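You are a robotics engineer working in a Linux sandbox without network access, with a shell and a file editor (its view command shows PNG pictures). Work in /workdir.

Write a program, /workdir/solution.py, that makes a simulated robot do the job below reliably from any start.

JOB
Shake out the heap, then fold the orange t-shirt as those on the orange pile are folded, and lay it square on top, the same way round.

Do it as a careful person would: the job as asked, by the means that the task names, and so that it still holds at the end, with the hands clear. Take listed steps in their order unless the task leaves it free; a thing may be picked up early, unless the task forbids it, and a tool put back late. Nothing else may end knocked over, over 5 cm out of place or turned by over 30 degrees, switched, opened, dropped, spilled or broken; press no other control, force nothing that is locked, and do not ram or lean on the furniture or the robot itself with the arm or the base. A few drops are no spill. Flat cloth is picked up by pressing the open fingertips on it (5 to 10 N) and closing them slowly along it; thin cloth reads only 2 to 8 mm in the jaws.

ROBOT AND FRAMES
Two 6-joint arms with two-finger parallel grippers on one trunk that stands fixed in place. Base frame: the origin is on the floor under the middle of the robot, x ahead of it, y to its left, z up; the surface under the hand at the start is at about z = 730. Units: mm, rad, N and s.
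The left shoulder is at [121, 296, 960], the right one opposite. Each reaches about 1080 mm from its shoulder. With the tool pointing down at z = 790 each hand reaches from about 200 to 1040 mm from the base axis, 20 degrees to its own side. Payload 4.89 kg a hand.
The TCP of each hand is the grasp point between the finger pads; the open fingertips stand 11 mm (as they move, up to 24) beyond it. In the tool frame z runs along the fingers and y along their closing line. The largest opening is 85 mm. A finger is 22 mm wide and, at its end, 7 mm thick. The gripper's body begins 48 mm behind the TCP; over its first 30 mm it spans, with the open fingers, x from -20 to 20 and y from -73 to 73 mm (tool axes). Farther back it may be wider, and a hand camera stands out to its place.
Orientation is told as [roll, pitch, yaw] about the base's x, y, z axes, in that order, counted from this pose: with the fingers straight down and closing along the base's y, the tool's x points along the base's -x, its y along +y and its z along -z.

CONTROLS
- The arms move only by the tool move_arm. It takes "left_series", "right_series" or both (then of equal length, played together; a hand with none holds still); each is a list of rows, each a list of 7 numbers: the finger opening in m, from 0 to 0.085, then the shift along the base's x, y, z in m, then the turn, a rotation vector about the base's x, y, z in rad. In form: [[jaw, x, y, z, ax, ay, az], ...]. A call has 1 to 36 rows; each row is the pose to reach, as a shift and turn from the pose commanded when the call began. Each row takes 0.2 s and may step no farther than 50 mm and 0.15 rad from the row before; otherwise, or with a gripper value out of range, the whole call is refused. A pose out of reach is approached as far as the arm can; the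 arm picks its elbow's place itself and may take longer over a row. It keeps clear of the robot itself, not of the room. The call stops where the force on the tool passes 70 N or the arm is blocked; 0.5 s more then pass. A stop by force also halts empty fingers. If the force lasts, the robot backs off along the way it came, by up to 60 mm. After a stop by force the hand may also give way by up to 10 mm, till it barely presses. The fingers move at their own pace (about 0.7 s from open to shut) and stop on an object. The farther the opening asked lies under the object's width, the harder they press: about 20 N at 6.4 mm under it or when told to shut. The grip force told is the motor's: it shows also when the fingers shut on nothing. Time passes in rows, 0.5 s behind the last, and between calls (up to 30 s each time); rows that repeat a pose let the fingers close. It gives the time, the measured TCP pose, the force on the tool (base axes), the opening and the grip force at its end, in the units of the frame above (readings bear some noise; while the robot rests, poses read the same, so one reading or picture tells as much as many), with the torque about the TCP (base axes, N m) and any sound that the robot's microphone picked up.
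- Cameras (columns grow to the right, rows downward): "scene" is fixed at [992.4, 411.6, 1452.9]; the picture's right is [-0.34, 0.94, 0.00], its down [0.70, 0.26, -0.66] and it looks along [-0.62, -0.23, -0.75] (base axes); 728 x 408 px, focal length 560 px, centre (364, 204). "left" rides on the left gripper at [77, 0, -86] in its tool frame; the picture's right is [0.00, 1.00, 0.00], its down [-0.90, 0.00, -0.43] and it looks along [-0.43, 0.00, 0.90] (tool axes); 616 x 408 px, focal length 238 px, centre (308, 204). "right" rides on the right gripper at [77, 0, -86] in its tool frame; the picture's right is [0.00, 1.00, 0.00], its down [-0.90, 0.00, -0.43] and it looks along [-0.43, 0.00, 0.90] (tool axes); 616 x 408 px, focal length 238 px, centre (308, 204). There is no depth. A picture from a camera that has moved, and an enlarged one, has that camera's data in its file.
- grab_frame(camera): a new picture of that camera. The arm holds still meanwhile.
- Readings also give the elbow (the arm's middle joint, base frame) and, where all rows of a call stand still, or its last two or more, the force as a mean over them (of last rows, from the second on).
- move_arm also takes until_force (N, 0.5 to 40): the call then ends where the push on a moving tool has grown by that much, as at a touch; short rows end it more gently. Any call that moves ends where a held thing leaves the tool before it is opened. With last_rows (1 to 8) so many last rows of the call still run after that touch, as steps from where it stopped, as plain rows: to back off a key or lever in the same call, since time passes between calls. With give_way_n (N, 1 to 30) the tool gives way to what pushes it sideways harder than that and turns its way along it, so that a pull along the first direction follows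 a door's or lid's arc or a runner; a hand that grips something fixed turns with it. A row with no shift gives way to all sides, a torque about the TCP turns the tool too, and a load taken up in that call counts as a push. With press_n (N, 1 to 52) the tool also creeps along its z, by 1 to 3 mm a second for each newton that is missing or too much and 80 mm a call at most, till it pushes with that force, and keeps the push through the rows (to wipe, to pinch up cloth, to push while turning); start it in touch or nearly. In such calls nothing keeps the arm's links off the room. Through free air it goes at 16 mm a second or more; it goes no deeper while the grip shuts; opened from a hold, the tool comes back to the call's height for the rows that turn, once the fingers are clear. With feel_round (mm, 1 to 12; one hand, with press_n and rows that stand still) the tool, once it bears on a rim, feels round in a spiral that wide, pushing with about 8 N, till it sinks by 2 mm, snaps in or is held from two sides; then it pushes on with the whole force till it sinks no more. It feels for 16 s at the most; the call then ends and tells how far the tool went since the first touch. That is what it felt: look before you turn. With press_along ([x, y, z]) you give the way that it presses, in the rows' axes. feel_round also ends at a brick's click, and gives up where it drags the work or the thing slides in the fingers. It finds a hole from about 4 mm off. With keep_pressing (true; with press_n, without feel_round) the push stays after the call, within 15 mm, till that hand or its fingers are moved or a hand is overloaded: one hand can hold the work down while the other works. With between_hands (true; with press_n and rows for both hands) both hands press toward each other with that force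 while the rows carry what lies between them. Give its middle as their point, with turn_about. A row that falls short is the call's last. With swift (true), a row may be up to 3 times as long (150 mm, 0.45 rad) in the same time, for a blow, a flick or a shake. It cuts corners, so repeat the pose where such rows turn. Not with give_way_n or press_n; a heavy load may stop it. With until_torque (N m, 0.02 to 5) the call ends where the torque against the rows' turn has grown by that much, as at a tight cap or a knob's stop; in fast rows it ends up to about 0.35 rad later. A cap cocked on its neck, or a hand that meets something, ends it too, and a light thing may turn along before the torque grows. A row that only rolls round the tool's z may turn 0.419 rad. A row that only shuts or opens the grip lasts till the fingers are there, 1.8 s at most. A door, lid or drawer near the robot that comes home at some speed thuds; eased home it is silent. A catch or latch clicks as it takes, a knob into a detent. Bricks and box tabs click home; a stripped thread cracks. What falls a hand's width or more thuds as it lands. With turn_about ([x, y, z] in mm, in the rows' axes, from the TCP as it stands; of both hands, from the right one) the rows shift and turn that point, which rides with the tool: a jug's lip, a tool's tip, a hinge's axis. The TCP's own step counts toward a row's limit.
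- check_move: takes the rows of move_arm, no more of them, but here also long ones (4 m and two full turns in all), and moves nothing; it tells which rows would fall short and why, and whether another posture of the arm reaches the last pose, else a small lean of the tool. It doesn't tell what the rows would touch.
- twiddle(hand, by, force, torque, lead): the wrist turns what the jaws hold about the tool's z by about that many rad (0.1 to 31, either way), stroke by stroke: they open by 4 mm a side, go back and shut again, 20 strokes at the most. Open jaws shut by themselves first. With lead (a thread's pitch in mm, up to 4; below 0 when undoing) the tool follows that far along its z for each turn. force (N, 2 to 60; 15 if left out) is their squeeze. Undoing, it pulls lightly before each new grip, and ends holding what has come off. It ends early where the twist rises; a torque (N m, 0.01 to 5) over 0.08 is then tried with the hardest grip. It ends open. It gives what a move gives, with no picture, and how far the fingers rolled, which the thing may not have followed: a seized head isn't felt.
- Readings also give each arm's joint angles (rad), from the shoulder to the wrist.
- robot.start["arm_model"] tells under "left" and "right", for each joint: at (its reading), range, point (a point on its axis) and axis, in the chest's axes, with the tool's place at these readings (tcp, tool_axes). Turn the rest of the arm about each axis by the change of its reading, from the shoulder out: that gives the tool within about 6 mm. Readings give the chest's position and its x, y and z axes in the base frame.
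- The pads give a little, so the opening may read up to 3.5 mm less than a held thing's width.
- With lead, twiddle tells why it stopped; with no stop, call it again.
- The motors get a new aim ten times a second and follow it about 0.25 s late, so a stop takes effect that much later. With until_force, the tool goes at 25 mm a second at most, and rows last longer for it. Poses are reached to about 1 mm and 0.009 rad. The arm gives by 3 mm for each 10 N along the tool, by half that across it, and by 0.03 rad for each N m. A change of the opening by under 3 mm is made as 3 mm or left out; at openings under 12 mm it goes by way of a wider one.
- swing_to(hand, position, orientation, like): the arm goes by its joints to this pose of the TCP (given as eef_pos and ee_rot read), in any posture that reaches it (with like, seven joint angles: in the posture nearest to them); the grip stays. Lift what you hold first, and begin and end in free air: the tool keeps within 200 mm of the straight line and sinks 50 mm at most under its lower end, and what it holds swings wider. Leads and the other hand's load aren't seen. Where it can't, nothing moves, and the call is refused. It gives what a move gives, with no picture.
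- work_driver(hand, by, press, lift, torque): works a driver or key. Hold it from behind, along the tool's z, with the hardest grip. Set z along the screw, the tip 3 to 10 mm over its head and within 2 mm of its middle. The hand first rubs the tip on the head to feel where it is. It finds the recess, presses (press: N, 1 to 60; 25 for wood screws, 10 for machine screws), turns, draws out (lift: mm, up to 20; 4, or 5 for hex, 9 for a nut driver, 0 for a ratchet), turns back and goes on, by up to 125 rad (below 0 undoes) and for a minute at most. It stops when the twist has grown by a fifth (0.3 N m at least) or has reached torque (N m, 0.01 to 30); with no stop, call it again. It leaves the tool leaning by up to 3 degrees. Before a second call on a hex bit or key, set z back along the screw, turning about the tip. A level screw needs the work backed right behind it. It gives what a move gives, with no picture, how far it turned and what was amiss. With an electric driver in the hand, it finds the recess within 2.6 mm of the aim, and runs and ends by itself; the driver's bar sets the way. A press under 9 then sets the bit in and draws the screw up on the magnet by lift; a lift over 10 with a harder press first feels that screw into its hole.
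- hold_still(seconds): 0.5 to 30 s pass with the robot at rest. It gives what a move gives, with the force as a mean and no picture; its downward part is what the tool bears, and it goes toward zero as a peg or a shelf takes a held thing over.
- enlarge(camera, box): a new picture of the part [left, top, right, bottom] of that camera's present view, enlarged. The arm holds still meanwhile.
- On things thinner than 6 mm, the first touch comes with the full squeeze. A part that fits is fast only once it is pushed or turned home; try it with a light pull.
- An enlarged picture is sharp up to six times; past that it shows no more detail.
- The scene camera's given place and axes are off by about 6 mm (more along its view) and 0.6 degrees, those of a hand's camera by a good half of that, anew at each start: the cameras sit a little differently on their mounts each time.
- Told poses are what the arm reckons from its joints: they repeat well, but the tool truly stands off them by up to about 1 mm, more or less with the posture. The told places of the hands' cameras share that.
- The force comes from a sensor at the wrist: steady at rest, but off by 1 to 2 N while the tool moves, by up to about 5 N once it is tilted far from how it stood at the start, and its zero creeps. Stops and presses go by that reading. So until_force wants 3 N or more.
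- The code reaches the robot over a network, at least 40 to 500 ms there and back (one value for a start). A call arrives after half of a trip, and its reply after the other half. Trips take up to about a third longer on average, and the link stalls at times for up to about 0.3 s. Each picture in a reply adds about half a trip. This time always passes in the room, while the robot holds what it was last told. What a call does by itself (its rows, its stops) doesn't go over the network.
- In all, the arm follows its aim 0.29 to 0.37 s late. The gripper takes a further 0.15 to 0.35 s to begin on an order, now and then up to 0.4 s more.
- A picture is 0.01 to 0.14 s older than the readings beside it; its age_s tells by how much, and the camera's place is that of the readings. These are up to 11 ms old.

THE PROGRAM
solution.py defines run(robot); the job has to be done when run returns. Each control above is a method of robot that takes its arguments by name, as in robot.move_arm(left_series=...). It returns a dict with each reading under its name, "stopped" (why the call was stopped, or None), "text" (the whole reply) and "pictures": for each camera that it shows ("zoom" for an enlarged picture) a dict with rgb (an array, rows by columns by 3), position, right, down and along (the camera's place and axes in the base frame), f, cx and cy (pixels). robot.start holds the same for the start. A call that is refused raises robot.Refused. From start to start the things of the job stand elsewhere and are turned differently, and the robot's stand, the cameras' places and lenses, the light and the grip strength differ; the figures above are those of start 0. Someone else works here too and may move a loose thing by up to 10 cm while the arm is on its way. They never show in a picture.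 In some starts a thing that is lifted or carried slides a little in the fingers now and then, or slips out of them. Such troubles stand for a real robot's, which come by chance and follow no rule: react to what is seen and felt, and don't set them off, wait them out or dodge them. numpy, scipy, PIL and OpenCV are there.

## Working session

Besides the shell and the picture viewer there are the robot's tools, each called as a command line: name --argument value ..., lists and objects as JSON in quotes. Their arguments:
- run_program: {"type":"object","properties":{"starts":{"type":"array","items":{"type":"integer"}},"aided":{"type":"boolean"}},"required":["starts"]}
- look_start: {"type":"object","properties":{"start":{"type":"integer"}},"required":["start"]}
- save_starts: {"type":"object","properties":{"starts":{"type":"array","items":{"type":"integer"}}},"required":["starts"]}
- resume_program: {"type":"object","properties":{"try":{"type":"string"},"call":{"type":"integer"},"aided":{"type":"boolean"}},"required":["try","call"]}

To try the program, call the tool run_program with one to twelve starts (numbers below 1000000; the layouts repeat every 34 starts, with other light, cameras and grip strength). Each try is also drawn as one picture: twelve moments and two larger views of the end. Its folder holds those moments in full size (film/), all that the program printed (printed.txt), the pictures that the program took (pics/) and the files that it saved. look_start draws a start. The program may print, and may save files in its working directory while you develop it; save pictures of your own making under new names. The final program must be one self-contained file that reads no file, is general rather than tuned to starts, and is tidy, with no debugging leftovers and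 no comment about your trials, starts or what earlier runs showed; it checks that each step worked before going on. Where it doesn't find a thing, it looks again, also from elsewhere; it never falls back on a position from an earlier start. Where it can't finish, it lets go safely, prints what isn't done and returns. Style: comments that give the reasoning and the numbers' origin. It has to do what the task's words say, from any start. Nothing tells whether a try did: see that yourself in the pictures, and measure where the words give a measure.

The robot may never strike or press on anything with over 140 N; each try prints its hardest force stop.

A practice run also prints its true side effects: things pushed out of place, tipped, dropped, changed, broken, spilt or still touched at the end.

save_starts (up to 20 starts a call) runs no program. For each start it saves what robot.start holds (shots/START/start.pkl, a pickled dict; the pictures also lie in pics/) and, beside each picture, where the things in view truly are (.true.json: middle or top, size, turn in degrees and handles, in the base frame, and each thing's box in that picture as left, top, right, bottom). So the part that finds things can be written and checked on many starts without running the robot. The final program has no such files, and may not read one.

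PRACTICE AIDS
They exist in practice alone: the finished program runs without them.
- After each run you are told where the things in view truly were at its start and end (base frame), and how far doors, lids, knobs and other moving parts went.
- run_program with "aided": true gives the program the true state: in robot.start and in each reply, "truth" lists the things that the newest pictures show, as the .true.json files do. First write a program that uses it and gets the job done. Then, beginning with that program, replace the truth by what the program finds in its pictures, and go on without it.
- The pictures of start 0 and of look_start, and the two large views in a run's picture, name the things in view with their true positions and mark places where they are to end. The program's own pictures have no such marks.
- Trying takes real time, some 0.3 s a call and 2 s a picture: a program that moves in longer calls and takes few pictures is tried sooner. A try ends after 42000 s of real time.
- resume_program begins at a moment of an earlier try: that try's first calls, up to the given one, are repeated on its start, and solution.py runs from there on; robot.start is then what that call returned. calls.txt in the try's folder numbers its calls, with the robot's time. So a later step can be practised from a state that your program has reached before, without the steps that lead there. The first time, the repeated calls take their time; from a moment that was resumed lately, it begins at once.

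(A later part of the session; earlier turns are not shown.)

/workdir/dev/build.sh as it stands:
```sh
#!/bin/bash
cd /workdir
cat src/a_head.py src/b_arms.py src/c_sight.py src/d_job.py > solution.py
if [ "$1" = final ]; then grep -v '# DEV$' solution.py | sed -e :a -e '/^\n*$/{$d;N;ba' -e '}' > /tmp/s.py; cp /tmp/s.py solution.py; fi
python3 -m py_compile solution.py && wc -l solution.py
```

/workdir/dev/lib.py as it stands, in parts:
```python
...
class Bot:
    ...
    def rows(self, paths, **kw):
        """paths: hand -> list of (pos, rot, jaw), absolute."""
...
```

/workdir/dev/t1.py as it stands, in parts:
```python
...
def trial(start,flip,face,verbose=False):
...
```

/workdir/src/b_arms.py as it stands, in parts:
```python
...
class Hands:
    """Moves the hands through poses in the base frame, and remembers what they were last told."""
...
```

```bash
cd /workdir; cat > dev/t6.py <<'E'
import sys; sys.path.insert(0,'/workdir/dev')
import t1,numpy as np
m=t1.m
tags=sys.argv[1].split(','); face=sys.argv[2]=='1'
orig=m.Hands.play
def play(self,rows,**o):
    if self.robot.tag in tags:
        print(' call',self.robot.tag,len(rows),o)
        for r in rows[::max(1,len(rows)//6)]+rows[-1:]:
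            print('    ',*['%s %s fingers %s cam %s jaw %d'%(h[0],(p.tip-[0,0,730]).round().astype(int).tolist(),(-p.rot.apply(m.UP)[:2]).round(2).tolist(),(-p.rot.apply([1,0,0])[:2]).round(1).tolist(),p.jaw) for h,p in r.items()])
    orig(self,rows,**o)
m.Hands.play=play
for s in sys.argv[3:]: t1.trial(int(s),0,face)
E
python3 dev/t6.py hem,crease 0 4 | cut -c1-200
```

```text
 call hem 12 {'swift': True}
     l [561, 585, 469] fingers [-0.06, -0.35] cam [-0.3, -0.9] jaw 85 r [382, -265, 237] fingers [-0.0, -0.0] cam [-1.0, -0.3] jaw 40
     l [585, 567, 391] fingers [-0.09, -0.17] cam [-0.8, -0.6] jaw 85 r [447, -154, 211] fingers [-0.0, -0.0] cam [-1.0, 0.1] jaw 40
     l [610, 548, 313] fingers [-0.0, -0.0] cam [-1.0, -0.0] jaw 85 r [511, -44, 184] fingers [-0.0, -0.0] cam [-0.9, 0.5] jaw 40
     l [634, 530, 236] fingers [-0.0, 0.0] cam [-0.8, 0.6] jaw 66 r [575, 67, 158] fingers [-0.0, 0.0] cam [-0.6, 0.8] jaw 39
     l [658, 512, 158] fingers [-0.0, 0.0] cam [-0.3, 0.9] jaw 47 r [640, 178, 132] fingers [-0.0, 0.0] cam [-0.2, 1.0] jaw 38
     l [670, 503, 34] fingers [-0.0, 0.0] cam [-0.0, 1.0] jaw 38 r [672, 233, 34] fingers [0.0, 0.0] cam [-0.0, 1.0] jaw 38
     l [670, 503, 10] fingers [-0.0, 0.0] cam [-0.0, 1.0] jaw 38 r [672, 233, 10] fingers [-0.0, 0.0] cam [-0.0, 1.0] jaw 38
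 call hem 5 {'press_n': 7}
     l [670, 503, 10] fingers [-0.0, 0.0] cam [-0.0, 1.0] jaw 38 r [672, 233, 10] fingers [-0.0, 0.0] cam [-0.0, 1.0] jaw 38
     l [670, 503, 10] fingers [-0.0, 0.0] cam [-0.0, 1.0] jaw 38 r [672, 233, 10] fingers [-0.0, 0.0] cam [-0.0, 1.0] jaw 38
     l [670, 503, 10] fingers [-0.0, 0.0] cam [-0.0, 1.0] jaw 38 r [672, 233, 10] fingers [-0.0, 0.0] cam [-0.0, 1.0] jaw 38
     l [670, 503, 10] fingers [-0.0, 0.0] cam [-0.0, 1.0] jaw 38 r [672, 233, 10] fingers [-0.0, 0.0] cam [-0.0, 1.0] jaw 38
     l [670, 503, 10] fingers [-0.0, 0.0] cam [-0.0, 1.0] jaw 0 r [672, 233, 10] fingers [-0.0, 0.0] cam [-0.0, 1.0] jaw 0
     l [670, 503, 10] fingers [-0.0, 0.0] cam [-0.0, 1.0] jaw 0 r [672, 233, 10] fingers [-0.0, 0.0] cam [-0.0, 1.0] jaw 0
 call hem 20 {'swift': True}
     l [670, 506, 40] fingers [0.0, -0.0] cam [-0.0, 1.0] jaw 0 r [672, 230, 40] fingers [-0.0, -0.0] cam [-0.0, 1.0] jaw 0
     l [669, 512, 253] fingers [-0.0, -0.0] cam [-0.0, 1.0] jaw 0 r [670, 236, 253] fingers [0.19, 0.08] cam [-0.0, 1.0] jaw 0
     l [665, 530, 412] fingers [-0.0, -0.0] cam [-0.0, 1.0] jaw 0 r [666, 254, 412] fingers [0.29, 0.31] cam [-0.1, 1.0] jaw 0
     l [660, 554, 482] fingers [-0.0, -0.0] cam [-0.0, 1.0] jaw 0 r [660, 278, 482] fingers [0.31, 0.52] cam [-0.1, 0.9] jaw 0
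     l [660, 554, 372] fingers [-0.0, -0.0] cam [-0.0, 1.0] jaw 0 r [660, 278, 372] fingers [0.22, 0.45] cam [-0.1, 0.9] jaw 0
     l [719, 554, 475] fingers [-0.0, -0.0] cam [-0.0, 1.0] jaw 0 r [719, 278, 475] fingers [0.2, 0.72] cam [-0.1, 0.7] jaw 0
     l [837, 554, 462] fingers [0.22, -0.0] cam [-0.0, 1.0] jaw 0 r [837, 278, 462] fingers [0.69, 0.6] cam [-0.3, 0.7] jaw 0
     l [837, 554, 462] fingers [0.22, -0.0] cam [-0.0, 1.0] jaw 0 r [837, 278, 462] fingers [0.69, 0.6] cam [-0.3, 0.7] jaw 0
 call hem 17 {'swift': True}
     l [834, 554, 452] fingers [0.17, -0.0] cam [-0.0, 1.0] jaw 0 r [834, 278, 452] fingers [0.75, 0.5] cam [-0.3, 0.8] jaw 0
     l [830, 554, 432] fingers [0.14, -0.0] cam [-0.0, 1.0] jaw 0 r [830, 278, 432] fingers [0.71, 0.47] cam [-0.2, 0.9] jaw 0
     l [791, 554, 388] fingers [0.09, -0.0] cam [-0.0, 1.0] jaw 0 r [791, 278, 388] fingers [0.57, 0.44] cam [-0.1, 0.9] jaw 0
     l [718, 554, 319] fingers [0.15, -0.0] cam [-0.0, 1.0] jaw 0 r [718, 278, 319] fingers [0.48, 0.29] cam [-0.1, 1.0] jaw 0
     l [645, 554, 251] fingers [0.22, 0.0] cam [-0.0, 1.0] jaw 0 r [645, 278, 251] fingers [0.43, 0.19] cam [-0.0, 1.0] jaw 0
     l [572, 554, 182] fingers [0.3, 0.0] cam [-0.0, 1.0] jaw 0 r [572, 278, 182] fingers [0.43, 0.12] cam [-0.0, 1.0] jaw 0
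     l [499, 554, 114] fingers [0.37, 0.0] cam [-0.0, 1.0] jaw 0 r [499, 278, 114] fingers [0.45, 0.08] cam [-0.0, 1.0] jaw 0
     l [426, 554, 45] fingers [0.37, 0.0] cam [-0.0, 1.0] jaw 0 r [426, 278, 45] fingers [0.42, 0.05] cam [-0.0, 1.0] jaw 0
     l [380, 554, 13] fingers [0.18, 0.0] cam [-0.0, 1.0] jaw 0 r [380, 278, 13] fingers [0.21, 0.03] cam [0.0, 1.0] jaw 0
     l [380, 554, 13] fingers [0.18, 0.0] cam [-0.0, 1.0] jaw 0 r [380, 278, 13] fingers [0.21, 0.03] cam [0.0, 1.0] jaw 0
 call hem 5 {}
     l [380, 554, 13] fingers [0.18, 0.0] cam [-0.0, 1.0] jaw 30 r [380, 278, 13] fingers [0.21, 0.03] cam [0.0, 1.0] jaw 30
     l [365, 554, 15] fingers [0.1, 0.0] cam [-0.0, 1.0] jaw 30 r [365, 278, 15] fingers [0.21, 0.03] cam [0.0, 1.0] jaw 30
     l [350, 554, 17] fingers [0.11, 0.0] cam [-0.0, 1.0] jaw 30 r [350, 278, 17] fingers [0.14, 0.03] cam [0.0, 1.0] jaw 30
     l [340, 554, 42] fingers [0.13, 0.0] cam [-0.0, 1.0] jaw 30 r [340, 278, 42] fingers [0.07, 0.03] cam [0.0, 1.0] jaw 30
     l [330, 554, 68] fingers [0.14, 0.0] cam [-0.0, 1.0] jaw 30 r [330, 278, 68] fingers [0.02, 0.03] cam [0.0, 1.0] jaw 30
     l [330, 554, 68] fingers [0.14, 0.0] cam [-0.0, 1.0] jaw 30 r [330, 278, 68] fingers [0.02, 0.03] cam [0.0, 1.0] jaw 30
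 call crease 8 {'swift': True}
     l [587, 550, 443] fingers [-0.04, -0.29] cam [-0.3, -0.9] jaw 85 r [359, -212, 228] fingers [-0.01, 0.0] cam [-0.9, -0.4] jaw 40
     l [625, 506, 378] fingers [-0.04, -0.14] cam [-0.5, -0.9] jaw 85 r [367, -103, 206] fingers [-0.0, 0.0] cam [-0.9, -0.3] jaw 40
     l [663, 462, 313] fingers [0.0, 0.0] cam [-0.7, -0.7] jaw 85 r [376, 5, 184] fingers [0.0, -0.0] cam [-1.0, -0.2] jaw 40
     l [701, 419, 249] fingers [-0.0, -0.0] cam [-0.9, -0.5] jaw 68 r [385, 114, 163] fingers [-0.0, -0.0] cam [-1.0, -0.2] jaw 38
     l [739, 375, 184] fingers [-0.0, -0.0] cam [-1.0, -0.3] jaw 51 r [393, 222, 141] fingers [-0.0, -0.0] cam [-1.0, -0.1] jaw 36
     l [777, 331, 119] fingers [-0.0, 0.0] cam [-1.0, 0.0] jaw 34 r [402, 331, 119] fingers [-0.0, 0.0] cam [-1.0, 0.0] jaw 34
     l [777, 331, 34] fingers [-0.0, -0.0] cam [-1.0, -0.0] jaw 34 r [402, 331, 34] fingers [-0.0, -0.0] cam [-1.0, -0.0] jaw 34
     l [777, 331, 10] fingers [-0.0, -0.0] cam [-1.0, -0.0] jaw 34 r [402, 331, 10] fingers [-0.0, -0.0] cam [-1.0, -0.0] jaw 34
     l [777, 331, 10] fingers [-0.0, -0.0] cam [-1.0, -0.0] jaw 34 r [402, 331, 10] fingers [-0.0, -0.0] cam [-1.0, -0.0] jaw 34
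 call crease 5 {'press_n': 7}
     l [777, 331, 10] fingers [-0.0, -0.0] cam [-1.0, -0.0] jaw 34 r [402, 331, 10] fingers [-0.0, -0.0] cam [-1.0, -0.0] jaw 34
     l [777, 331, 10] fingers [-0.0, -0.0] cam [-1.0, -0.0] jaw 34 r [402, 331, 10] fingers [-0.0, -0.0] cam [-1.0, -0.0] jaw 34
     l [777, 331, 10] fingers [-0.0, -0.0] cam [-1.0, -0.0] jaw 34 r [402, 331, 10] fingers [-0.0, -0.0] cam [-1.0, -0.0] jaw 34
     l [777, 331, 10] fingers [-0.0, -0.0] cam [-1.0, -0.0] jaw 34 r [402, 331, 10] fingers [-0.0, -0.0] cam [-1.0, -0.0] jaw 34
     l [777, 331, 10] fingers [-0.0, -0.0] cam [-1.0, -0.0] jaw 0 r [402, 331, 10] fingers [-0.0, -0.0] cam [-1.0, -0.0] jaw 0
     l [777, 331, 10] fingers [-0.0, -0.0] cam [-1.0, -0.0] jaw 0 r [402, 331, 10] fingers [-0.0, -0.0] cam [-1.0, -0.0] jaw 0
 call crease 20 {'swift': True}
     l [781, 331, 40] fingers [-0.0, -0.0] cam [-1.0, -0.0] jaw 0 r [398, 331, 40] fingers [-0.0, -0.0] cam [-1.0, -0.0] jaw 0
     l [783, 378, 196] fingers [0.08, 0.0] cam [-1.0, -0.2] jaw 0 r [414, 305, 196] fingers [-0.0, 0.06] cam [-1.0, -0.2] jaw 0
     l [760, 510, 332] fingers [0.04, -0.0] cam [-0.7, -0.7] jaw 0 r [489, 239, 332] fingers [-0.0, 0.03] cam [-0.7, -0.7] jaw 0
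     l [688, 591, 393] fingers [0.02, 0.0] cam [-0.2, -1.0] jaw 0 r [615, 222, 393] fingers [0.14, 0.16] cam [-0.2, -1.0] jaw 0
     l [660, 609, 323] fingers [0.01, -0.0] cam [-0.0, -1.0] jaw 0 r [660, 226, 323] fingers [0.15, 0.23] cam [0.0, -1.0] jaw 0
     l [723, 609, 381] fingers [0.01, -0.0] cam [-0.0, -1.0] jaw 0 r [723, 226, 381] fingers [0.39, 0.2] cam [0.0, -1.0] jaw 0
     l [848, 609, 358] fingers [0.09, -0.0] cam [-0.0, -1.0] jaw 0 r [848, 226, 358] fingers [0.73, 0.19] cam [0.1, -1.0] jaw 0
     l [848, 609, 358] fingers [0.09, -0.0] cam [-0.0, -1.0] jaw 0 r [848, 226, 358] fingers [0.73, 0.19] cam [0.1, -1.0] jaw 0
 call crease 14 {'swift': True}
     l [845, 609, 345] fingers [0.06, 0.0] cam [-0.0, -1.0] jaw 0 r [845, 226, 345] fingers [0.76, 0.14] cam [0.1, -1.0] jaw 0
     l [838, 609, 318] fingers [-0.0, 0.0] cam [-0.0, -1.0] jaw 0 r [838, 226, 318] fingers [0.7, 0.13] cam [0.1, -1.0] jaw 0
     l [760, 609, 250] fingers [0.11, -0.0] cam [-0.0, -1.0] jaw 0 r [760, 226, 250] fingers [0.57, 0.09] cam [0.0, -1.0] jaw 0
     l [683, 609, 182] fingers [0.22, 0.0] cam [-0.0, -1.0] jaw 0 r [683, 226, 182] fingers [0.52, 0.05] cam [0.0, -1.0] jaw 0
     l [605, 609, 113] fingers [0.33, -0.0] cam [-0.0, -1.0] jaw 0 r [605, 226, 113] fingers [0.52, 0.03] cam [0.0, -1.0] jaw 0
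     l [527, 609, 45] fingers [0.43, -0.0] cam [-0.0, -1.0] jaw 0 r [527, 226, 45] fingers [0.55, 0.02] cam [0.0, -1.0] jaw 0
     l [482, 609, 24] fingers [0.43, -0.0] cam [-0.0, -1.0] jaw 0 r [482, 226, 24] fingers [0.51, 0.01] cam [0.0, -1.0] jaw 0
     l [460, 609, 13] fingers [0.43, -0.0] cam [-0.0, -1.0] jaw 0 r [460, 226, 13] fingers [0.49, 0.01] cam [0.0, -1.0] jaw 0
 call crease 5 {}
     l [460, 609, 13] fingers [0.43, -0.0] cam [-0.0, -1.0] jaw 30 r [460, 226, 13] fingers [0.49, 0.01] cam [0.0, -1.0] jaw 30
     l [445, 609, 15] fingers [0.43, -0.0] cam [-0.0, -1.0] jaw 30 r [445, 226, 15] fingers [0.49, 0.01] cam [0.0, -1.0] jaw 30
     l [430, 609, 17] fingers [0.43, -0.0] cam [-0.0, -1.0] jaw 30 r [430, 226, 17] fingers [0.49, 0.01] cam [0.0, -1.0] jaw 30
     l [420, 609, 42] fingers [0.43, -0.0] cam [-0.0, -1.0] jaw 30 r [420, 226, 42] fingers [0.49, 0.01] cam [0.0, -1.0] jaw 30
     l [410, 609, 68] fingers [0.43, -0.0] cam [-0.0, -1.0] jaw 30 r [410, 226, 68] fingers [0.49, 0.01] cam [0.0, -1.0] jaw 30
     l [410, 609, 68] fingers [0.43, -0.0] cam [-0.0, -1.0] jaw 30 r [410, 226, 68] fingers [0.49, 0.01] cam [0.0, -1.0] jaw 30
4 face False survey 14s cpu0.8 l0.4| look 2s cpu0.4 l0.4| one 13s cpu0.1 l0.3| two 18s cpu0.1 l0.5| hemfind 0s cpu0.0 l0.0| hem 16s cpu0.3 l1.2| flat 3s cpu0.3 l0.4| crease 14s cpu0.2 l0.9| side 14s c
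```

```bash
cd /workdir; python3 dev/t6.py stack 1 4 0 | grep -v "jaw 85" | cut -c1-200 | awk '/press_n/{c=3} /call/{print; n=0; next} {n++; print}' | head -90;  python3 dev/t6.py stack 0 4 11 25 | grep -A1 press_n | cut -c1-200
```

```text
 call stack 9 {'swift': True}
     l [668, 493, 120] fingers [-0.2, 0.0] cam [-1.0, 0.0] jaw 30 r [530, 493, 120] fingers [0.43, 0.41] cam [-0.9, 0.1] jaw 30
     l [659, 442, 151] fingers [-0.15, -0.01] cam [-1.0, -0.2] jaw 30 r [507, 392, 131] fingers [0.32, 0.33] cam [-0.9, 0.0] jaw 30
     l [650, 390, 182] fingers [-0.1, -0.02] cam [-0.9, -0.4] jaw 30 r [485, 290, 142] fingers [0.21, 0.23] cam [-1.0, -0.1] jaw 30
     l [641, 339, 213] fingers [-0.05, -0.01] cam [-0.8, -0.6] jaw 30 r [462, 188, 153] fingers [0.1, 0.12] cam [-1.0, -0.2] jaw 30
     l [632, 287, 243] fingers [0.0, -0.0] cam [-0.7, -0.7] jaw 30 r [440, 87, 164] fingers [-0.0, -0.0] cam [-1.0, -0.3] jaw 30
     l [623, 235, 284] fingers [-0.03, -0.11] cam [-0.6, -0.8] jaw 43 r [417, -15, 186] fingers [-0.0, 0.0] cam [-0.9, -0.3] jaw 32
     l [614, 184, 326] fingers [-0.04, -0.22] cam [-0.4, -0.9] jaw 57 r [395, -117, 207] fingers [-0.0, -0.0] cam [-0.9, -0.4] jaw 35
     l [605, 132, 367] fingers [-0.03, -0.33] cam [-0.2, -0.9] jaw 71 r [372, -218, 229] fingers [-0.0, -0.0] cam [-0.9, -0.4] jaw 37
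 call stack 6 {'swift': True}
 call stack 8 {'swift': True}
     l [645, 388, 258] fingers [-0.1, -0.03] cam [-0.9, -0.5] jaw 71 r [468, 85, 174] fingers [0.03, 0.0] cam [-1.0, -0.2] jaw 41
     l [669, 337, 196] fingers [-0.2, -0.03] cam [-0.9, -0.3] jaw 57 r [498, 186, 155] fingers [0.07, 0.0] cam [-1.0, -0.1] jaw 42
     l [693, 287, 133] fingers [-0.3, 0.0] cam [-1.0, 0.0] jaw 44 r [528, 287, 136] fingers [0.1, -0.0] cam [-1.0, 0.0] jaw 44
     l [668, 287, 52] fingers [-0.3, -0.0] cam [-1.0, -0.0] jaw 44 r [536, 287, 51] fingers [0.1, 0.0] cam [-1.0, -0.0] jaw 44
     l [661, 287, 29] fingers [-0.3, -0.0] cam [-1.0, -0.0] jaw 44 r [538, 287, 27] fingers [0.1, -0.0] cam [-1.0, -0.0] jaw 44
     l [661, 287, 29] fingers [-0.3, -0.0] cam [-1.0, -0.0] jaw 44 r [538, 287, 27] fingers [0.1, -0.0] cam [-1.0, -0.0] jaw 44
 call stack 5 {'press_n': 7}
     l [661, 287, 29] fingers [-0.3, -0.0] cam [-1.0, -0.0] jaw 44 r [538, 287, 27] fingers [0.1, -0.0] cam [-1.0, -0.0] jaw 44
     l [661, 287, 29] fingers [-0.3, -0.0] cam [-1.0, -0.0] jaw 44 r [538, 287, 27] fingers [0.1, -0.0] cam [-1.0, -0.0] jaw 44
     l [661, 287, 29] fingers [-0.3, -0.0] cam [-1.0, -0.0] jaw 44 r [538, 287, 27] fingers [0.1, -0.0] cam [-1.0, -0.0] jaw 44
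     l [661, 287, 29] fingers [-0.3, -0.0] cam [-1.0, -0.0] jaw 44 r [538, 287, 27] fingers [0.1, -0.0] cam [-1.0, -0.0] jaw 44
     l [661, 287, 29] fingers [-0.3, -0.0] cam [-1.0, -0.0] jaw 0 r [538, 287, 27] fingers [0.1, -0.0] cam [-1.0, -0.0] jaw 0
     l [661, 287, 29] fingers [-0.3, -0.0] cam [-1.0, -0.0] jaw 0 r [538, 287, 27] fingers [0.1, -0.0] cam [-1.0, -0.0] jaw 0
 call stack 31 {}
     l [662, 287, 27] fingers [-0.35, 0.0] cam [-0.9, -0.0] jaw 0 r [538, 287, 26] fingers [0.07, 0.0] cam [-1.0, 0.0] jaw 0
     l [663, 287, 146] fingers [-0.38, -0.0] cam [-0.9, -0.0] jaw 0 r [536, 287, 146] fingers [-0.0, -0.0] cam [-1.0, -0.0] jaw 0
     l [676, 279, 263] fingers [-0.34, 0.0] cam [-0.9, -0.2] jaw 0 r [556, 250, 263] fingers [0.05, -0.0] cam [-1.0, -0.2] jaw 0
     l [697, 254, 287] fingers [-0.37, -0.0] cam [-0.6, -0.7] jaw 0 r [614, 161, 287] fingers [0.02, -0.0] cam [-0.7, -0.7] jaw 0
     l [703, 214, 305] fingers [-0.31, 0.0] cam [-0.1, -1.0] jaw 0 r [688, 88, 305] fingers [0.06, 0.06] cam [-0.1, -1.0] jaw 0
     l [704, 185, 305] fingers [-0.02, -0.05] cam [0.2, -1.0] jaw 0 r [724, 63, 305] fingers [0.25, 0.14] cam [0.2, -1.0] jaw 0
     l [705, 165, 305] fingers [0.15, -0.01] cam [0.4, -0.9] jaw 0 r [750, 46, 305] fingers [0.38, 0.18] cam [0.4, -0.9] jaw 0
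     l [705, 165, 305] fingers [0.15, -0.01] cam [0.4, -0.9] jaw 0 r [750, 46, 305] fingers [0.38, 0.18] cam [0.4, -0.9] jaw 0
 call stack 18 {}
     l [705, 165, 287] fingers [0.23, -0.04] cam [0.4, -0.9] jaw 0 r [750, 46, 287] fingers [0.37, 0.17] cam [0.4, -0.9] jaw 0
     l [705, 165, 252] fingers [0.44, -0.04] cam [0.3, -0.9] jaw 0 r [750, 46, 252] fingers [0.36, 0.14] cam [0.4, -0.9] jaw 0
     l [637, 139, 226] fingers [0.53, 0.0] cam [0.3, -0.9] jaw 0 r [681, 20, 226] fingers [0.36, 0.14] cam [0.4, -0.9] jaw 0
     l [571, 115, 171] fingers [0.61, 0.07] cam [0.3, -0.9] jaw 0 r [616, -5, 171] fingers [0.36, 0.14] cam [0.4, -0.9] jaw 0
     l [526, 98, 114] fingers [0.65, 0.1] cam [0.3, -0.9] jaw 0 r [570, -22, 114] fingers [0.36, 0.14] cam [0.4, -0.9] jaw 0
     l [493, 85, 68] fingers [0.67, 0.12] cam [0.3, -0.9] jaw 0 r [538, -34, 68] fingers [0.36, 0.14] cam [0.4, -0.9] jaw 0
     l [483, 82, 58] fingers [0.68, 0.12] cam [0.3, -0.9] jaw 0 r [528, -37, 58] fingers [0.36, 0.14] cam [0.4, -0.9] jaw 0
 call stack 5 {}
     l [483, 82, 58] fingers [0.68, 0.12] cam [0.3, -0.9] jaw 30 r [528, -37, 58] fingers [0.36, 0.14] cam [0.4, -0.9] jaw 30
     l [469, 77, 60] fingers [0.68, 0.12] cam [0.3, -0.9] jaw 30 r [514, -43, 60] fingers [0.36, 0.14] cam [0.4, -0.9] jaw 30
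     l [455, 71, 62] fingers [0.68, 0.12] cam [0.3, -0.9] jaw 30 r [500, -48, 62] fingers [0.36, 0.14] cam [0.4, -0.9] jaw 30
     l [446, 68, 88] fingers [0.68, 0.12] cam [0.3, -0.9] jaw 30 r [491, -52, 88] fingers [0.36, 0.14] cam [0.4, -0.9] jaw 30
     l [437, 64, 113] fingers [0.68, 0.12] cam [0.3, -0.9] jaw 30 r [481, -55, 113] fingers [0.36, 0.14] cam [0.4, -0.9] jaw 30
     l [437, 64, 113] fingers [0.68, 0.12] cam [0.3, -0.9] jaw 30 r [481, -55, 113] fingers [0.36, 0.14] cam [0.4, -0.9] jaw 30
4 face True survey 14s cpu0.8 l0.4| look 2s cpu0.4 l0.4| one 13s cpu0.1 l0.3| two 18s cpu0.1 l0.5| hemfind 0s cpu0.0 l0.0| hem 14s cpu0.1 l0.5| flat 2s cpu0.3 l0.5| crease 14s cpu0.1 l0.4| side 15s cp
 call stack 9 {'swift': True}
     l [668, 492, 120] fingers [-0.2, -0.0] cam [-1.0, -0.0] jaw 30 r [530, 492, 120] fingers [0.39, 0.42] cam [-0.9, 0.1] jaw 30
     l [659, 431, 151] fingers [-0.15, -0.01] cam [-1.0, -0.2] jaw 30 r [507, 390, 131] fingers [0.29, 0.33] cam [-1.0, 0.0] jaw 30
     l [649, 371, 182] fingers [-0.1, -0.02] cam [-0.9, -0.4] jaw 30 r [485, 289, 142] fingers [0.19, 0.23] cam [-1.0, -0.1] jaw 30
     l [640, 311, 213] fingers [-0.05, -0.01] cam [-0.8, -0.6] jaw 30 r [462, 187, 153] fingers [0.09, 0.12] cam [-1.0, -0.2] jaw 30
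     l [630, 251, 243] fingers [-0.0, 0.0] cam [-0.7, -0.7] jaw 30 r [440, 86, 164] fingers [-0.0, -0.0] cam [-1.0, -0.3] jaw 30
     l [620, 191, 284] fingers [-0.03, -0.11] cam [-0.6, -0.8] jaw 43 r [417, -16, 186] fingers [-0.0, -0.0] cam [-0.9, -0.3] jaw 32
     l [611, 131, 326] fingers [-0.04, -0.22] cam [-0.4, -0.9] jaw 57 r [395, -117, 207] fingers [-0.0, -0.0] cam [-0.9, -0.4] jaw 35
     l [601, 71, 367] fingers [-0.03, -0.33] cam [-0.2, -0.9] jaw 71 r [372, -219, 229] fingers [-0.0, -0.0] cam [-0.9, -0.4] jaw 37
 call stack 6 {'swift': True}
 call stack 8 {'swift': True}
     l [646, 357, 258] fingers [-0.1, -0.03] cam [-0.9, -0.5] jaw 71 r [468, 83, 174] fingers [0.03, 0.0] cam [-1.0, -0.2] jaw 41
     l [669, 321, 196] fingers [-0.2, -0.03] cam [-0.9, -0.3] jaw 57 r [498, 184, 155] fingers [0.07, 0.0] cam [-1.0, -0.1] jaw 42
     l [693, 285, 133] fingers [-0.3, 0.0] cam [-1.0, 0.0] jaw 44 r [528, 285, 136] fingers [0.1, -0.0] cam [-1.0, 0.0] jaw 44
     l [668, 285, 52] fingers [-0.3, -0.0] cam [-1.0, -0.0] jaw 44 r [536, 285, 51] fingers [0.1, 0.0] cam [-1.0, -0.0] jaw 44
     l [661, 285, 29] fingers [-0.3, -0.0] cam [-1.0, -0.0] jaw 44 r [538, 285, 27] fingers [0.1, -0.0] cam [-1.0, -0.0] jaw 44
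     l [661, 285, 29] fingers [-0.3, -0.0] cam [-1.0, -0.0] jaw 44 r [538, 285, 27] fingers [0.1, -0.0] cam [-1.0, -0.0] jaw 44
 call stack 5 {'press_n': 7}
     l [661, 285, 29] fingers [-0.3, -0.0] cam [-1.0, -0.0] jaw 44 r [538, 285, 27] fingers [0.1, -0.0] cam [-1.0, -0.0] jaw 44
     l [661, 285, 29] fingers [-0.3, -0.0] cam [-1.0, -0.0] jaw 44 r [538, 285, 27] fingers [0.1, -0.0] cam [-1.0, -0.0] jaw 44
     l [661, 285, 29] fingers [-0.3, -0.0] cam [-1.0, -0.0] jaw 44 r [538, 285, 27] fingers [0.1, -0.0] cam [-1.0, -0.0] jaw 44
     l [661, 285, 29] fingers [-0.3, -0.0] cam [-1.0, -0.0] jaw 44 r [538, 285, 27] fingers [0.1, -0.0] cam [-1.0, -0.0] jaw 44
     l [661, 285, 29] fingers [-0.3, -0.0] cam [-1.0, -0.0] jaw 0 r [538, 285, 27] fingers [0.1, -0.0] cam [-1.0, -0.0] jaw 0
     l [661, 285, 29] fingers [-0.3, -0.0] cam [-1.0, -0.0] jaw 0 r [538, 285, 27] fingers [0.1, -0.0] cam [-1.0, -0.0] jaw 0
 call stack 25 {}
     l [662, 285, 27] fingers [-0.35, 0.0] cam [-0.9, 0.0] jaw 0 r [538, 285, 26] fingers [0.07, 0.0] cam [-1.0, 0.0] jaw 0
     l [663, 285, 112] fingers [-0.38, -0.0] cam [-0.9, -0.0] jaw 0 r [536, 285, 112] fingers [-0.0, -0.0] cam [-1.0, -0.0] jaw 0
     l [663, 285, 255] fingers [-0.31, -0.0] cam [-1.0, -0.0] jaw 0 r [536, 285, 255] fingers [0.08, -0.0] cam [-1.0, -0.0] jaw 0
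     l [700, 208, 281] fingers [-0.36, -0.0] cam [-0.8, -0.5] jaw 0 r [588, 150, 281] fingers [0.03, -0.0] cam [-0.9, -0.5] jaw 0
     l [725, 124, 303] fingers [-0.28, 0.0] cam [-0.6, -0.8] jaw 0 r [652, 22, 303] fingers [0.01, -0.0] cam [-0.6, -0.8] jaw 0
     l [737, 59, 307] fingers [-0.12, -0.05] cam [-0.3, -1.0] jaw 0 r [702, -61, 307] fingers [0.24, -0.05] cam [-0.3, -1.0] jaw 0
     l [742, 30, 307] fingers [0.03, -0.06] cam [-0.1, -1.0] jaw 0 r [724, -96, 307] fingers [0.39, -0.06] cam [-0.1, -1.0] jaw 0
     l [742, 30, 307] fingers [0.03, -0.06] cam [-0.1, -1.0] jaw 0 r [724, -96, 307] fingers [0.39, -0.06] cam [-0.1, -1.0] jaw 0
 call stack 20 {}
     l [742, 30, 289] fingers [0.07, -0.06] cam [-0.1, -1.0] jaw 0 r [724, -96, 289] fingers [0.39, 0.02] cam [-0.1, -1.0] jaw 0
     l [742, 30, 263] fingers [0.27, -0.16] cam [-0.1, -1.0] jaw 0 r [724, -96, 263] fingers [0.39, -0.0] cam [-0.1, -1.0] jaw 0
     l [692, 37, 247] fingers [0.28, -0.2] cam [-0.1, -1.0] jaw 0 r [674, -89, 247] fingers [0.39, -0.02] cam [-0.1, -1.0] jaw 0
     l [634, 46, 200] fingers [0.14, -0.13] cam [-0.1, -1.0] jaw 0 r [616, -80, 200] fingers [0.39, -0.04] cam [-0.1, -1.0] jaw 0
     l [576, 54, 152] fingers [0.07, -0.09] cam [-0.1, -1.0] jaw 0 r [558, -72, 152] fingers [0.39, -0.05] cam [-0.1, -1.0] jaw 0
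     l [539, 59, 96] fingers [0.04, -0.08] cam [-0.1, -1.0] jaw 0 r [521, -67, 96] fingers [0.39, -0.05] cam [-0.1, -1.0] jaw 0
     l [506, 64, 58] fingers [0.02, -0.07] cam [-0.1, -1.0] jaw 0 r [488, -62, 58] fingers [0.39, -0.05] cam [-0.1, -1.0] jaw 0
 call stack 5 {'press_n': 7}
     l [623, 307, 29] fingers [-0.3, -0.0] cam [-1.0, -0.0] jaw 44 r [500, 307, 27] fingers [0.1, -0.0] cam [-1.0, -0.0] jaw 44
--
 call stack 5 {'press_n': 7}
     l [623, 309, 29] fingers [-0.3, -0.0] cam [-1.0, -0.0] jaw 44 r [500, 309, 27] fingers [0.1, -0.0] cam [-1.0, -0.0] jaw 44
--
 call stack 5 {'press_n': 7}
     l [622, 255, 28] fingers [-0.2, -0.0] cam [-1.0, -0.0] jaw 44 r [500, 255, 28] fingers [0.2, -0.0] cam [-1.0, -0.0] jaw 44
```

```bash
cd /workdir; bash dev/build.sh
```

```text
1022 solution.py
```

run_program --starts '[140,121,147,139,130,148]' --aided false

```text
start 140: the program ran to its end; ended at 315 s after 115 calls; force stops 0; side effects: none; picture: runs/017_start140/film.png
truly, at the start (base frame, mm): orange t-shirt middle [652.0, 394.0, 763.0], its own corners (two of the hem, then the upper outer ends) [[647.0, 350.0, 731.0], [641.0, 405.0, 732.0], [646.0, 510.0, 731.0], [715.0, 367.0, 733.0]], the middle of its top edge [649.0, 427.0, 782.0], 18% lying open; round brush middle [443.0, 663.0, 781.0], turned -95.0 degrees; rod oil bottle middle [447.0, 712.0, 786.0], turned -95.0 degrees; folded orange t-shirt middle [593.0, 55.0, 761.0], turned -68.0 degrees; sheet cleaner bottle middle [452.0, 766.0, 789.0], turned -95.0 degrees; folded orange t-shirt middle [600.0, 63.0, 740.0], turned -70.0 degrees; caddy middle [450.0, 740.0, 746.0], turned -95.0 degrees; glue stick middle [457.0, 818.0, 778.0], turned -95.0 degrees
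truly, at the end (base frame, mm): orange t-shirt middle [537.0, 254.0, 764.0], its own corners (two of the hem, then the upper outer ends) [[535.0, 304.0, 735.0], [485.0, 313.0, 731.0], [565.0, 216.0, 731.0], [483.0, 295.0, 776.0]], the middle of its top edge [480.0, 310.0, 732.0], 17% lying open; folded orange t-shirt middle [600.0, 63.0, 740.0], turned -70.0 degrees; folded orange t-shirt middle [592.0, 55.0, 761.0], turned -68.0 degrees
Starting over: stopped in row 6 (right hand): the held thing left the tool; the commanded pose is now the measured one
Not done: the shirt is not folded neatly on the pile, because the fingers shut on nothing

start 121: the program ran to its end; ended at 408 s after 155 calls; force stops 0; side effects: none; picture: runs/017_start121/film.png
truly, at the start (base frame, mm): orange t-shirt middle [658.0, 426.0, 763.0], its own corners (two of the hem, then the upper outer ends) [[663.0, 470.0, 731.0], [669.0, 415.0, 732.0], [664.0, 310.0, 731.0], [595.0, 453.0, 733.0]], the middle of its top edge [661.0, 393.0, 782.0], 18% lying open; folded orange t-shirt middle [591.0, 57.0, 761.0], turned -112.0 degrees; folded orange t-shirt middle [600.0, 61.0, 740.0], turned -115.0 degrees; round brush middle [516.0, 822.0, 781.0], turned -72.0 degrees; rod oil bottle middle [501.0, 870.0, 786.0], turned -72.0 degrees
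truly, at the end (base frame, mm): orange t-shirt middle [568.0, 67.0, 786.0], its own corners (two of the hem, then the upper outer ends) [[677.0, 123.0, 776.0], [613.0, -14.0, 773.0], [655.0, 79.0, 777.0], [563.0, 10.0, 784.0]], the middle of its top edge [672.0, 38.0, 773.0], 26% lying open; folded orange t-shirt middle [592.0, 52.0, 761.0], turned -108.0 degrees; folded orange t-shirt middle [600.0, 61.0, 740.0], turned -115.0 degrees
Starting over: the shirt does not lie square on the pile

start 147: the program ran to its end; ended at 396 s after 153 calls; force stops 0; side effects: none; picture: runs/017_start147/film.png
truly, at the start (base frame, mm): orange t-shirt middle [752.0, 394.0, 763.0], its own corners (two of the hem, then the upper outer ends) [[747.0, 350.0, 731.0], [741.0, 405.0, 732.0], [746.0, 510.0, 731.0], [815.0, 367.0, 733.0]], the middle of its top edge [749.0, 427.0, 782.0], 18% lying open; folded orange t-shirt middle [682.0, 11.0, 761.0], turned -68.0 degrees; folded orange t-shirt middle [690.0, 19.0, 740.0], turned -70.0 degrees; round brush middle [591.0, 745.0, 781.0], turned -102.0 degrees
truly, at the end (base frame, mm): orange t-shirt middle [668.0, 13.0, 787.0], its own corners (two of the hem, then the upper outer ends) [[732.0, 115.0, 778.0], [755.0, -5.0, 777.0], [696.0, 84.0, 795.0], [732.0, -32.0, 795.0]], the middle of its top edge [770.0, 55.0, 773.0], 26% lying open; folded orange t-shirt middle [682.0, 11.0, 761.0], turned -68.0 degrees; folded orange t-shirt middle [690.0, 19.0, 740.0], turned -70.0 degrees
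Starting over: the shirt does not lie square on the pile

start 139: the program ran to its end; ended at 312 s after 116 calls; force stops 0; side effects: none; picture: runs/017_start139/film.png
truly, at the start (base frame, mm): orange t-shirt middle [660.0, 418.0, 764.0], its own corners (two of the hem, then the upper outer ends) [[590.0, 410.0, 732.0], [647.0, 421.0, 731.0], [694.0, 321.0, 731.0], [608.0, 494.0, 731.0]], the middle of its top edge [750.0, 395.0, 732.0], 20% lying open; round brush middle [467.0, 785.0, 781.0], turned -102.0 degrees; folded orange t-shirt middle [589.0, 0.0, 761.0], turned -89.0 degrees; rod oil bottle middle [477.0, 834.0, 786.0], turned -102.0 degrees; folded orange t-shirt middle [599.0, 4.0, 740.0], turned -92.0 degrees; sheet cleaner bottle middle [489.0, 887.0, 789.0], turned -102.0 degrees; caddy middle [483.0, 862.0, 746.0], turned -102.0 degrees; glue stick middle [499.0, 938.0, 778.0], turned -102.0 degrees
truly, at the end (base frame, mm): orange t-shirt middle [578.0, 5.0, 787.0], its own corners (two of the hem, then the upper outer ends) [[637.0, 62.0, 776.0], [635.0, -61.0, 782.0], [653.0, 60.0, 790.0], [621.0, -49.0, 786.0]], the middle of its top edge [700.0, 26.0, 775.0], 27% lying open; folded orange t-shirt middle [588.0, 0.0, 761.0], turned -89.0 degrees; folded orange t-shirt middle [599.0, 4.0, 740.0], turned -92.0 degrees
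Starting over: the first fold is not straight
Not done: the shirt is not folded neatly on the pile, because the shirt does not lie square on the pile

start 130: the program ran to its end; ended at 385 s after 146 calls; force stops 0; side effects: none; picture: runs/017_start130/film.png
truly, at the start (base frame, mm): orange t-shirt middle [658.0, 376.0, 763.0], its own corners (two of the hem, then the upper outer ends) [[663.0, 420.0, 731.0], [669.0, 365.0, 732.0], [664.0, 260.0, 731.0], [595.0, 403.0, 733.0]], the middle of its top edge [661.0, 343.0, 782.0], 18% lying open; folded orange t-shirt middle [594.0, 69.0, 761.0], turned -66.0 degrees; folded orange t-shirt middle [601.0, 76.0, 740.0], turned -68.0 degrees; round brush middle [452.0, 769.0, 781.0], turned -100.0 degrees; rod oil bottle middle [461.0, 819.0, 786.0], turned -100.0 degrees
truly, at the end (base frame, mm): orange t-shirt middle [602.0, 467.0, 751.0], its own corners (two of the hem, then the upper outer ends) [[692.0, 497.0, 732.0], [622.0, 431.0, 734.0], [441.0, 402.0, 745.0], [621.0, 396.0, 747.0]], the middle of its top edge [499.0, 401.0, 765.0], 30% lying open; towel middle [720.0, 845.0, 753.0], its own corners [[709.0, 856.0, 735.0], [659.0, 744.0, 739.0], [746.0, 765.0, 735.0], [771.0, 964.0, 735.0]], 27% lying open; tray middle [690.0, 840.0, 745.0], turned -90.0 degrees; round brush middle [452.0, 769.0, 781.0], turned -100.0 degrees; rod oil bottle middle [461.0, 819.0, 786.0], turned -100.0 degrees; caddy middle [466.0, 846.0, 746.0], turned -100.0 degrees; sheet cleaner bottle middle [470.0, 872.0, 789.0], turned -100.0 degrees; glue stick middle [480.0, 923.0, 778.0], turned -100.0 degrees; folded orange t-shirt middle [573.0, -15.0, 761.0], turned -79.0 degrees
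Starting over: the pack is not square
Not done: the shirt is not folded neatly on the pile, because the fingers shut on nothing

start 148: the program ran to its end; ended at 357 s after 133 calls; force stops 0; side effects: none; picture: runs/017_start148/film.png
truly, at the start (base frame, mm): orange t-shirt middle [708.0, 326.0, 763.0], its own corners (two of the hem, then the upper outer ends) [[713.0, 370.0, 731.0], [719.0, 315.0, 732.0], [714.0, 210.0, 731.0], [645.0, 353.0, 733.0]], the middle of its top edge [711.0, 293.0, 782.0], 18% lying open; folded orange t-shirt middle [641.0, -6.0, 761.0], turned -70.0 degrees; folded orange t-shirt middle [649.0, 3.0, 740.0], turned -73.0 degrees; round brush middle [420.0, 588.0, 781.0], turned -93.0 degrees; rod oil bottle middle [422.0, 638.0, 786.0], turned -93.0 degrees; sheet cleaner bottle middle [425.0, 692.0, 789.0], turned -93.0 degrees; caddy middle [424.0, 666.0, 746.0], turned -93.0 degrees; glue stick middle [427.0, 744.0, 778.0], turned -93.0 degrees
truly, at the end (base frame, mm): orange t-shirt middle [621.0, -29.0, 786.0], its own corners (two of the hem, then the upper outer ends) [[677.0, 61.0, 777.0], [724.0, -98.0, 773.0], [699.0, 4.0, 786.0], [679.0, -63.0, 778.0]], the middle of its top edge [728.0, 0.0, 773.0], 29% lying open; folded orange t-shirt middle [627.0, -30.0, 761.0], turned -77.0 degrees; folded orange t-shirt middle [644.0, -2.0, 740.0], turned -75.0 degrees
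Starting over: the fingers shut on nothing
```

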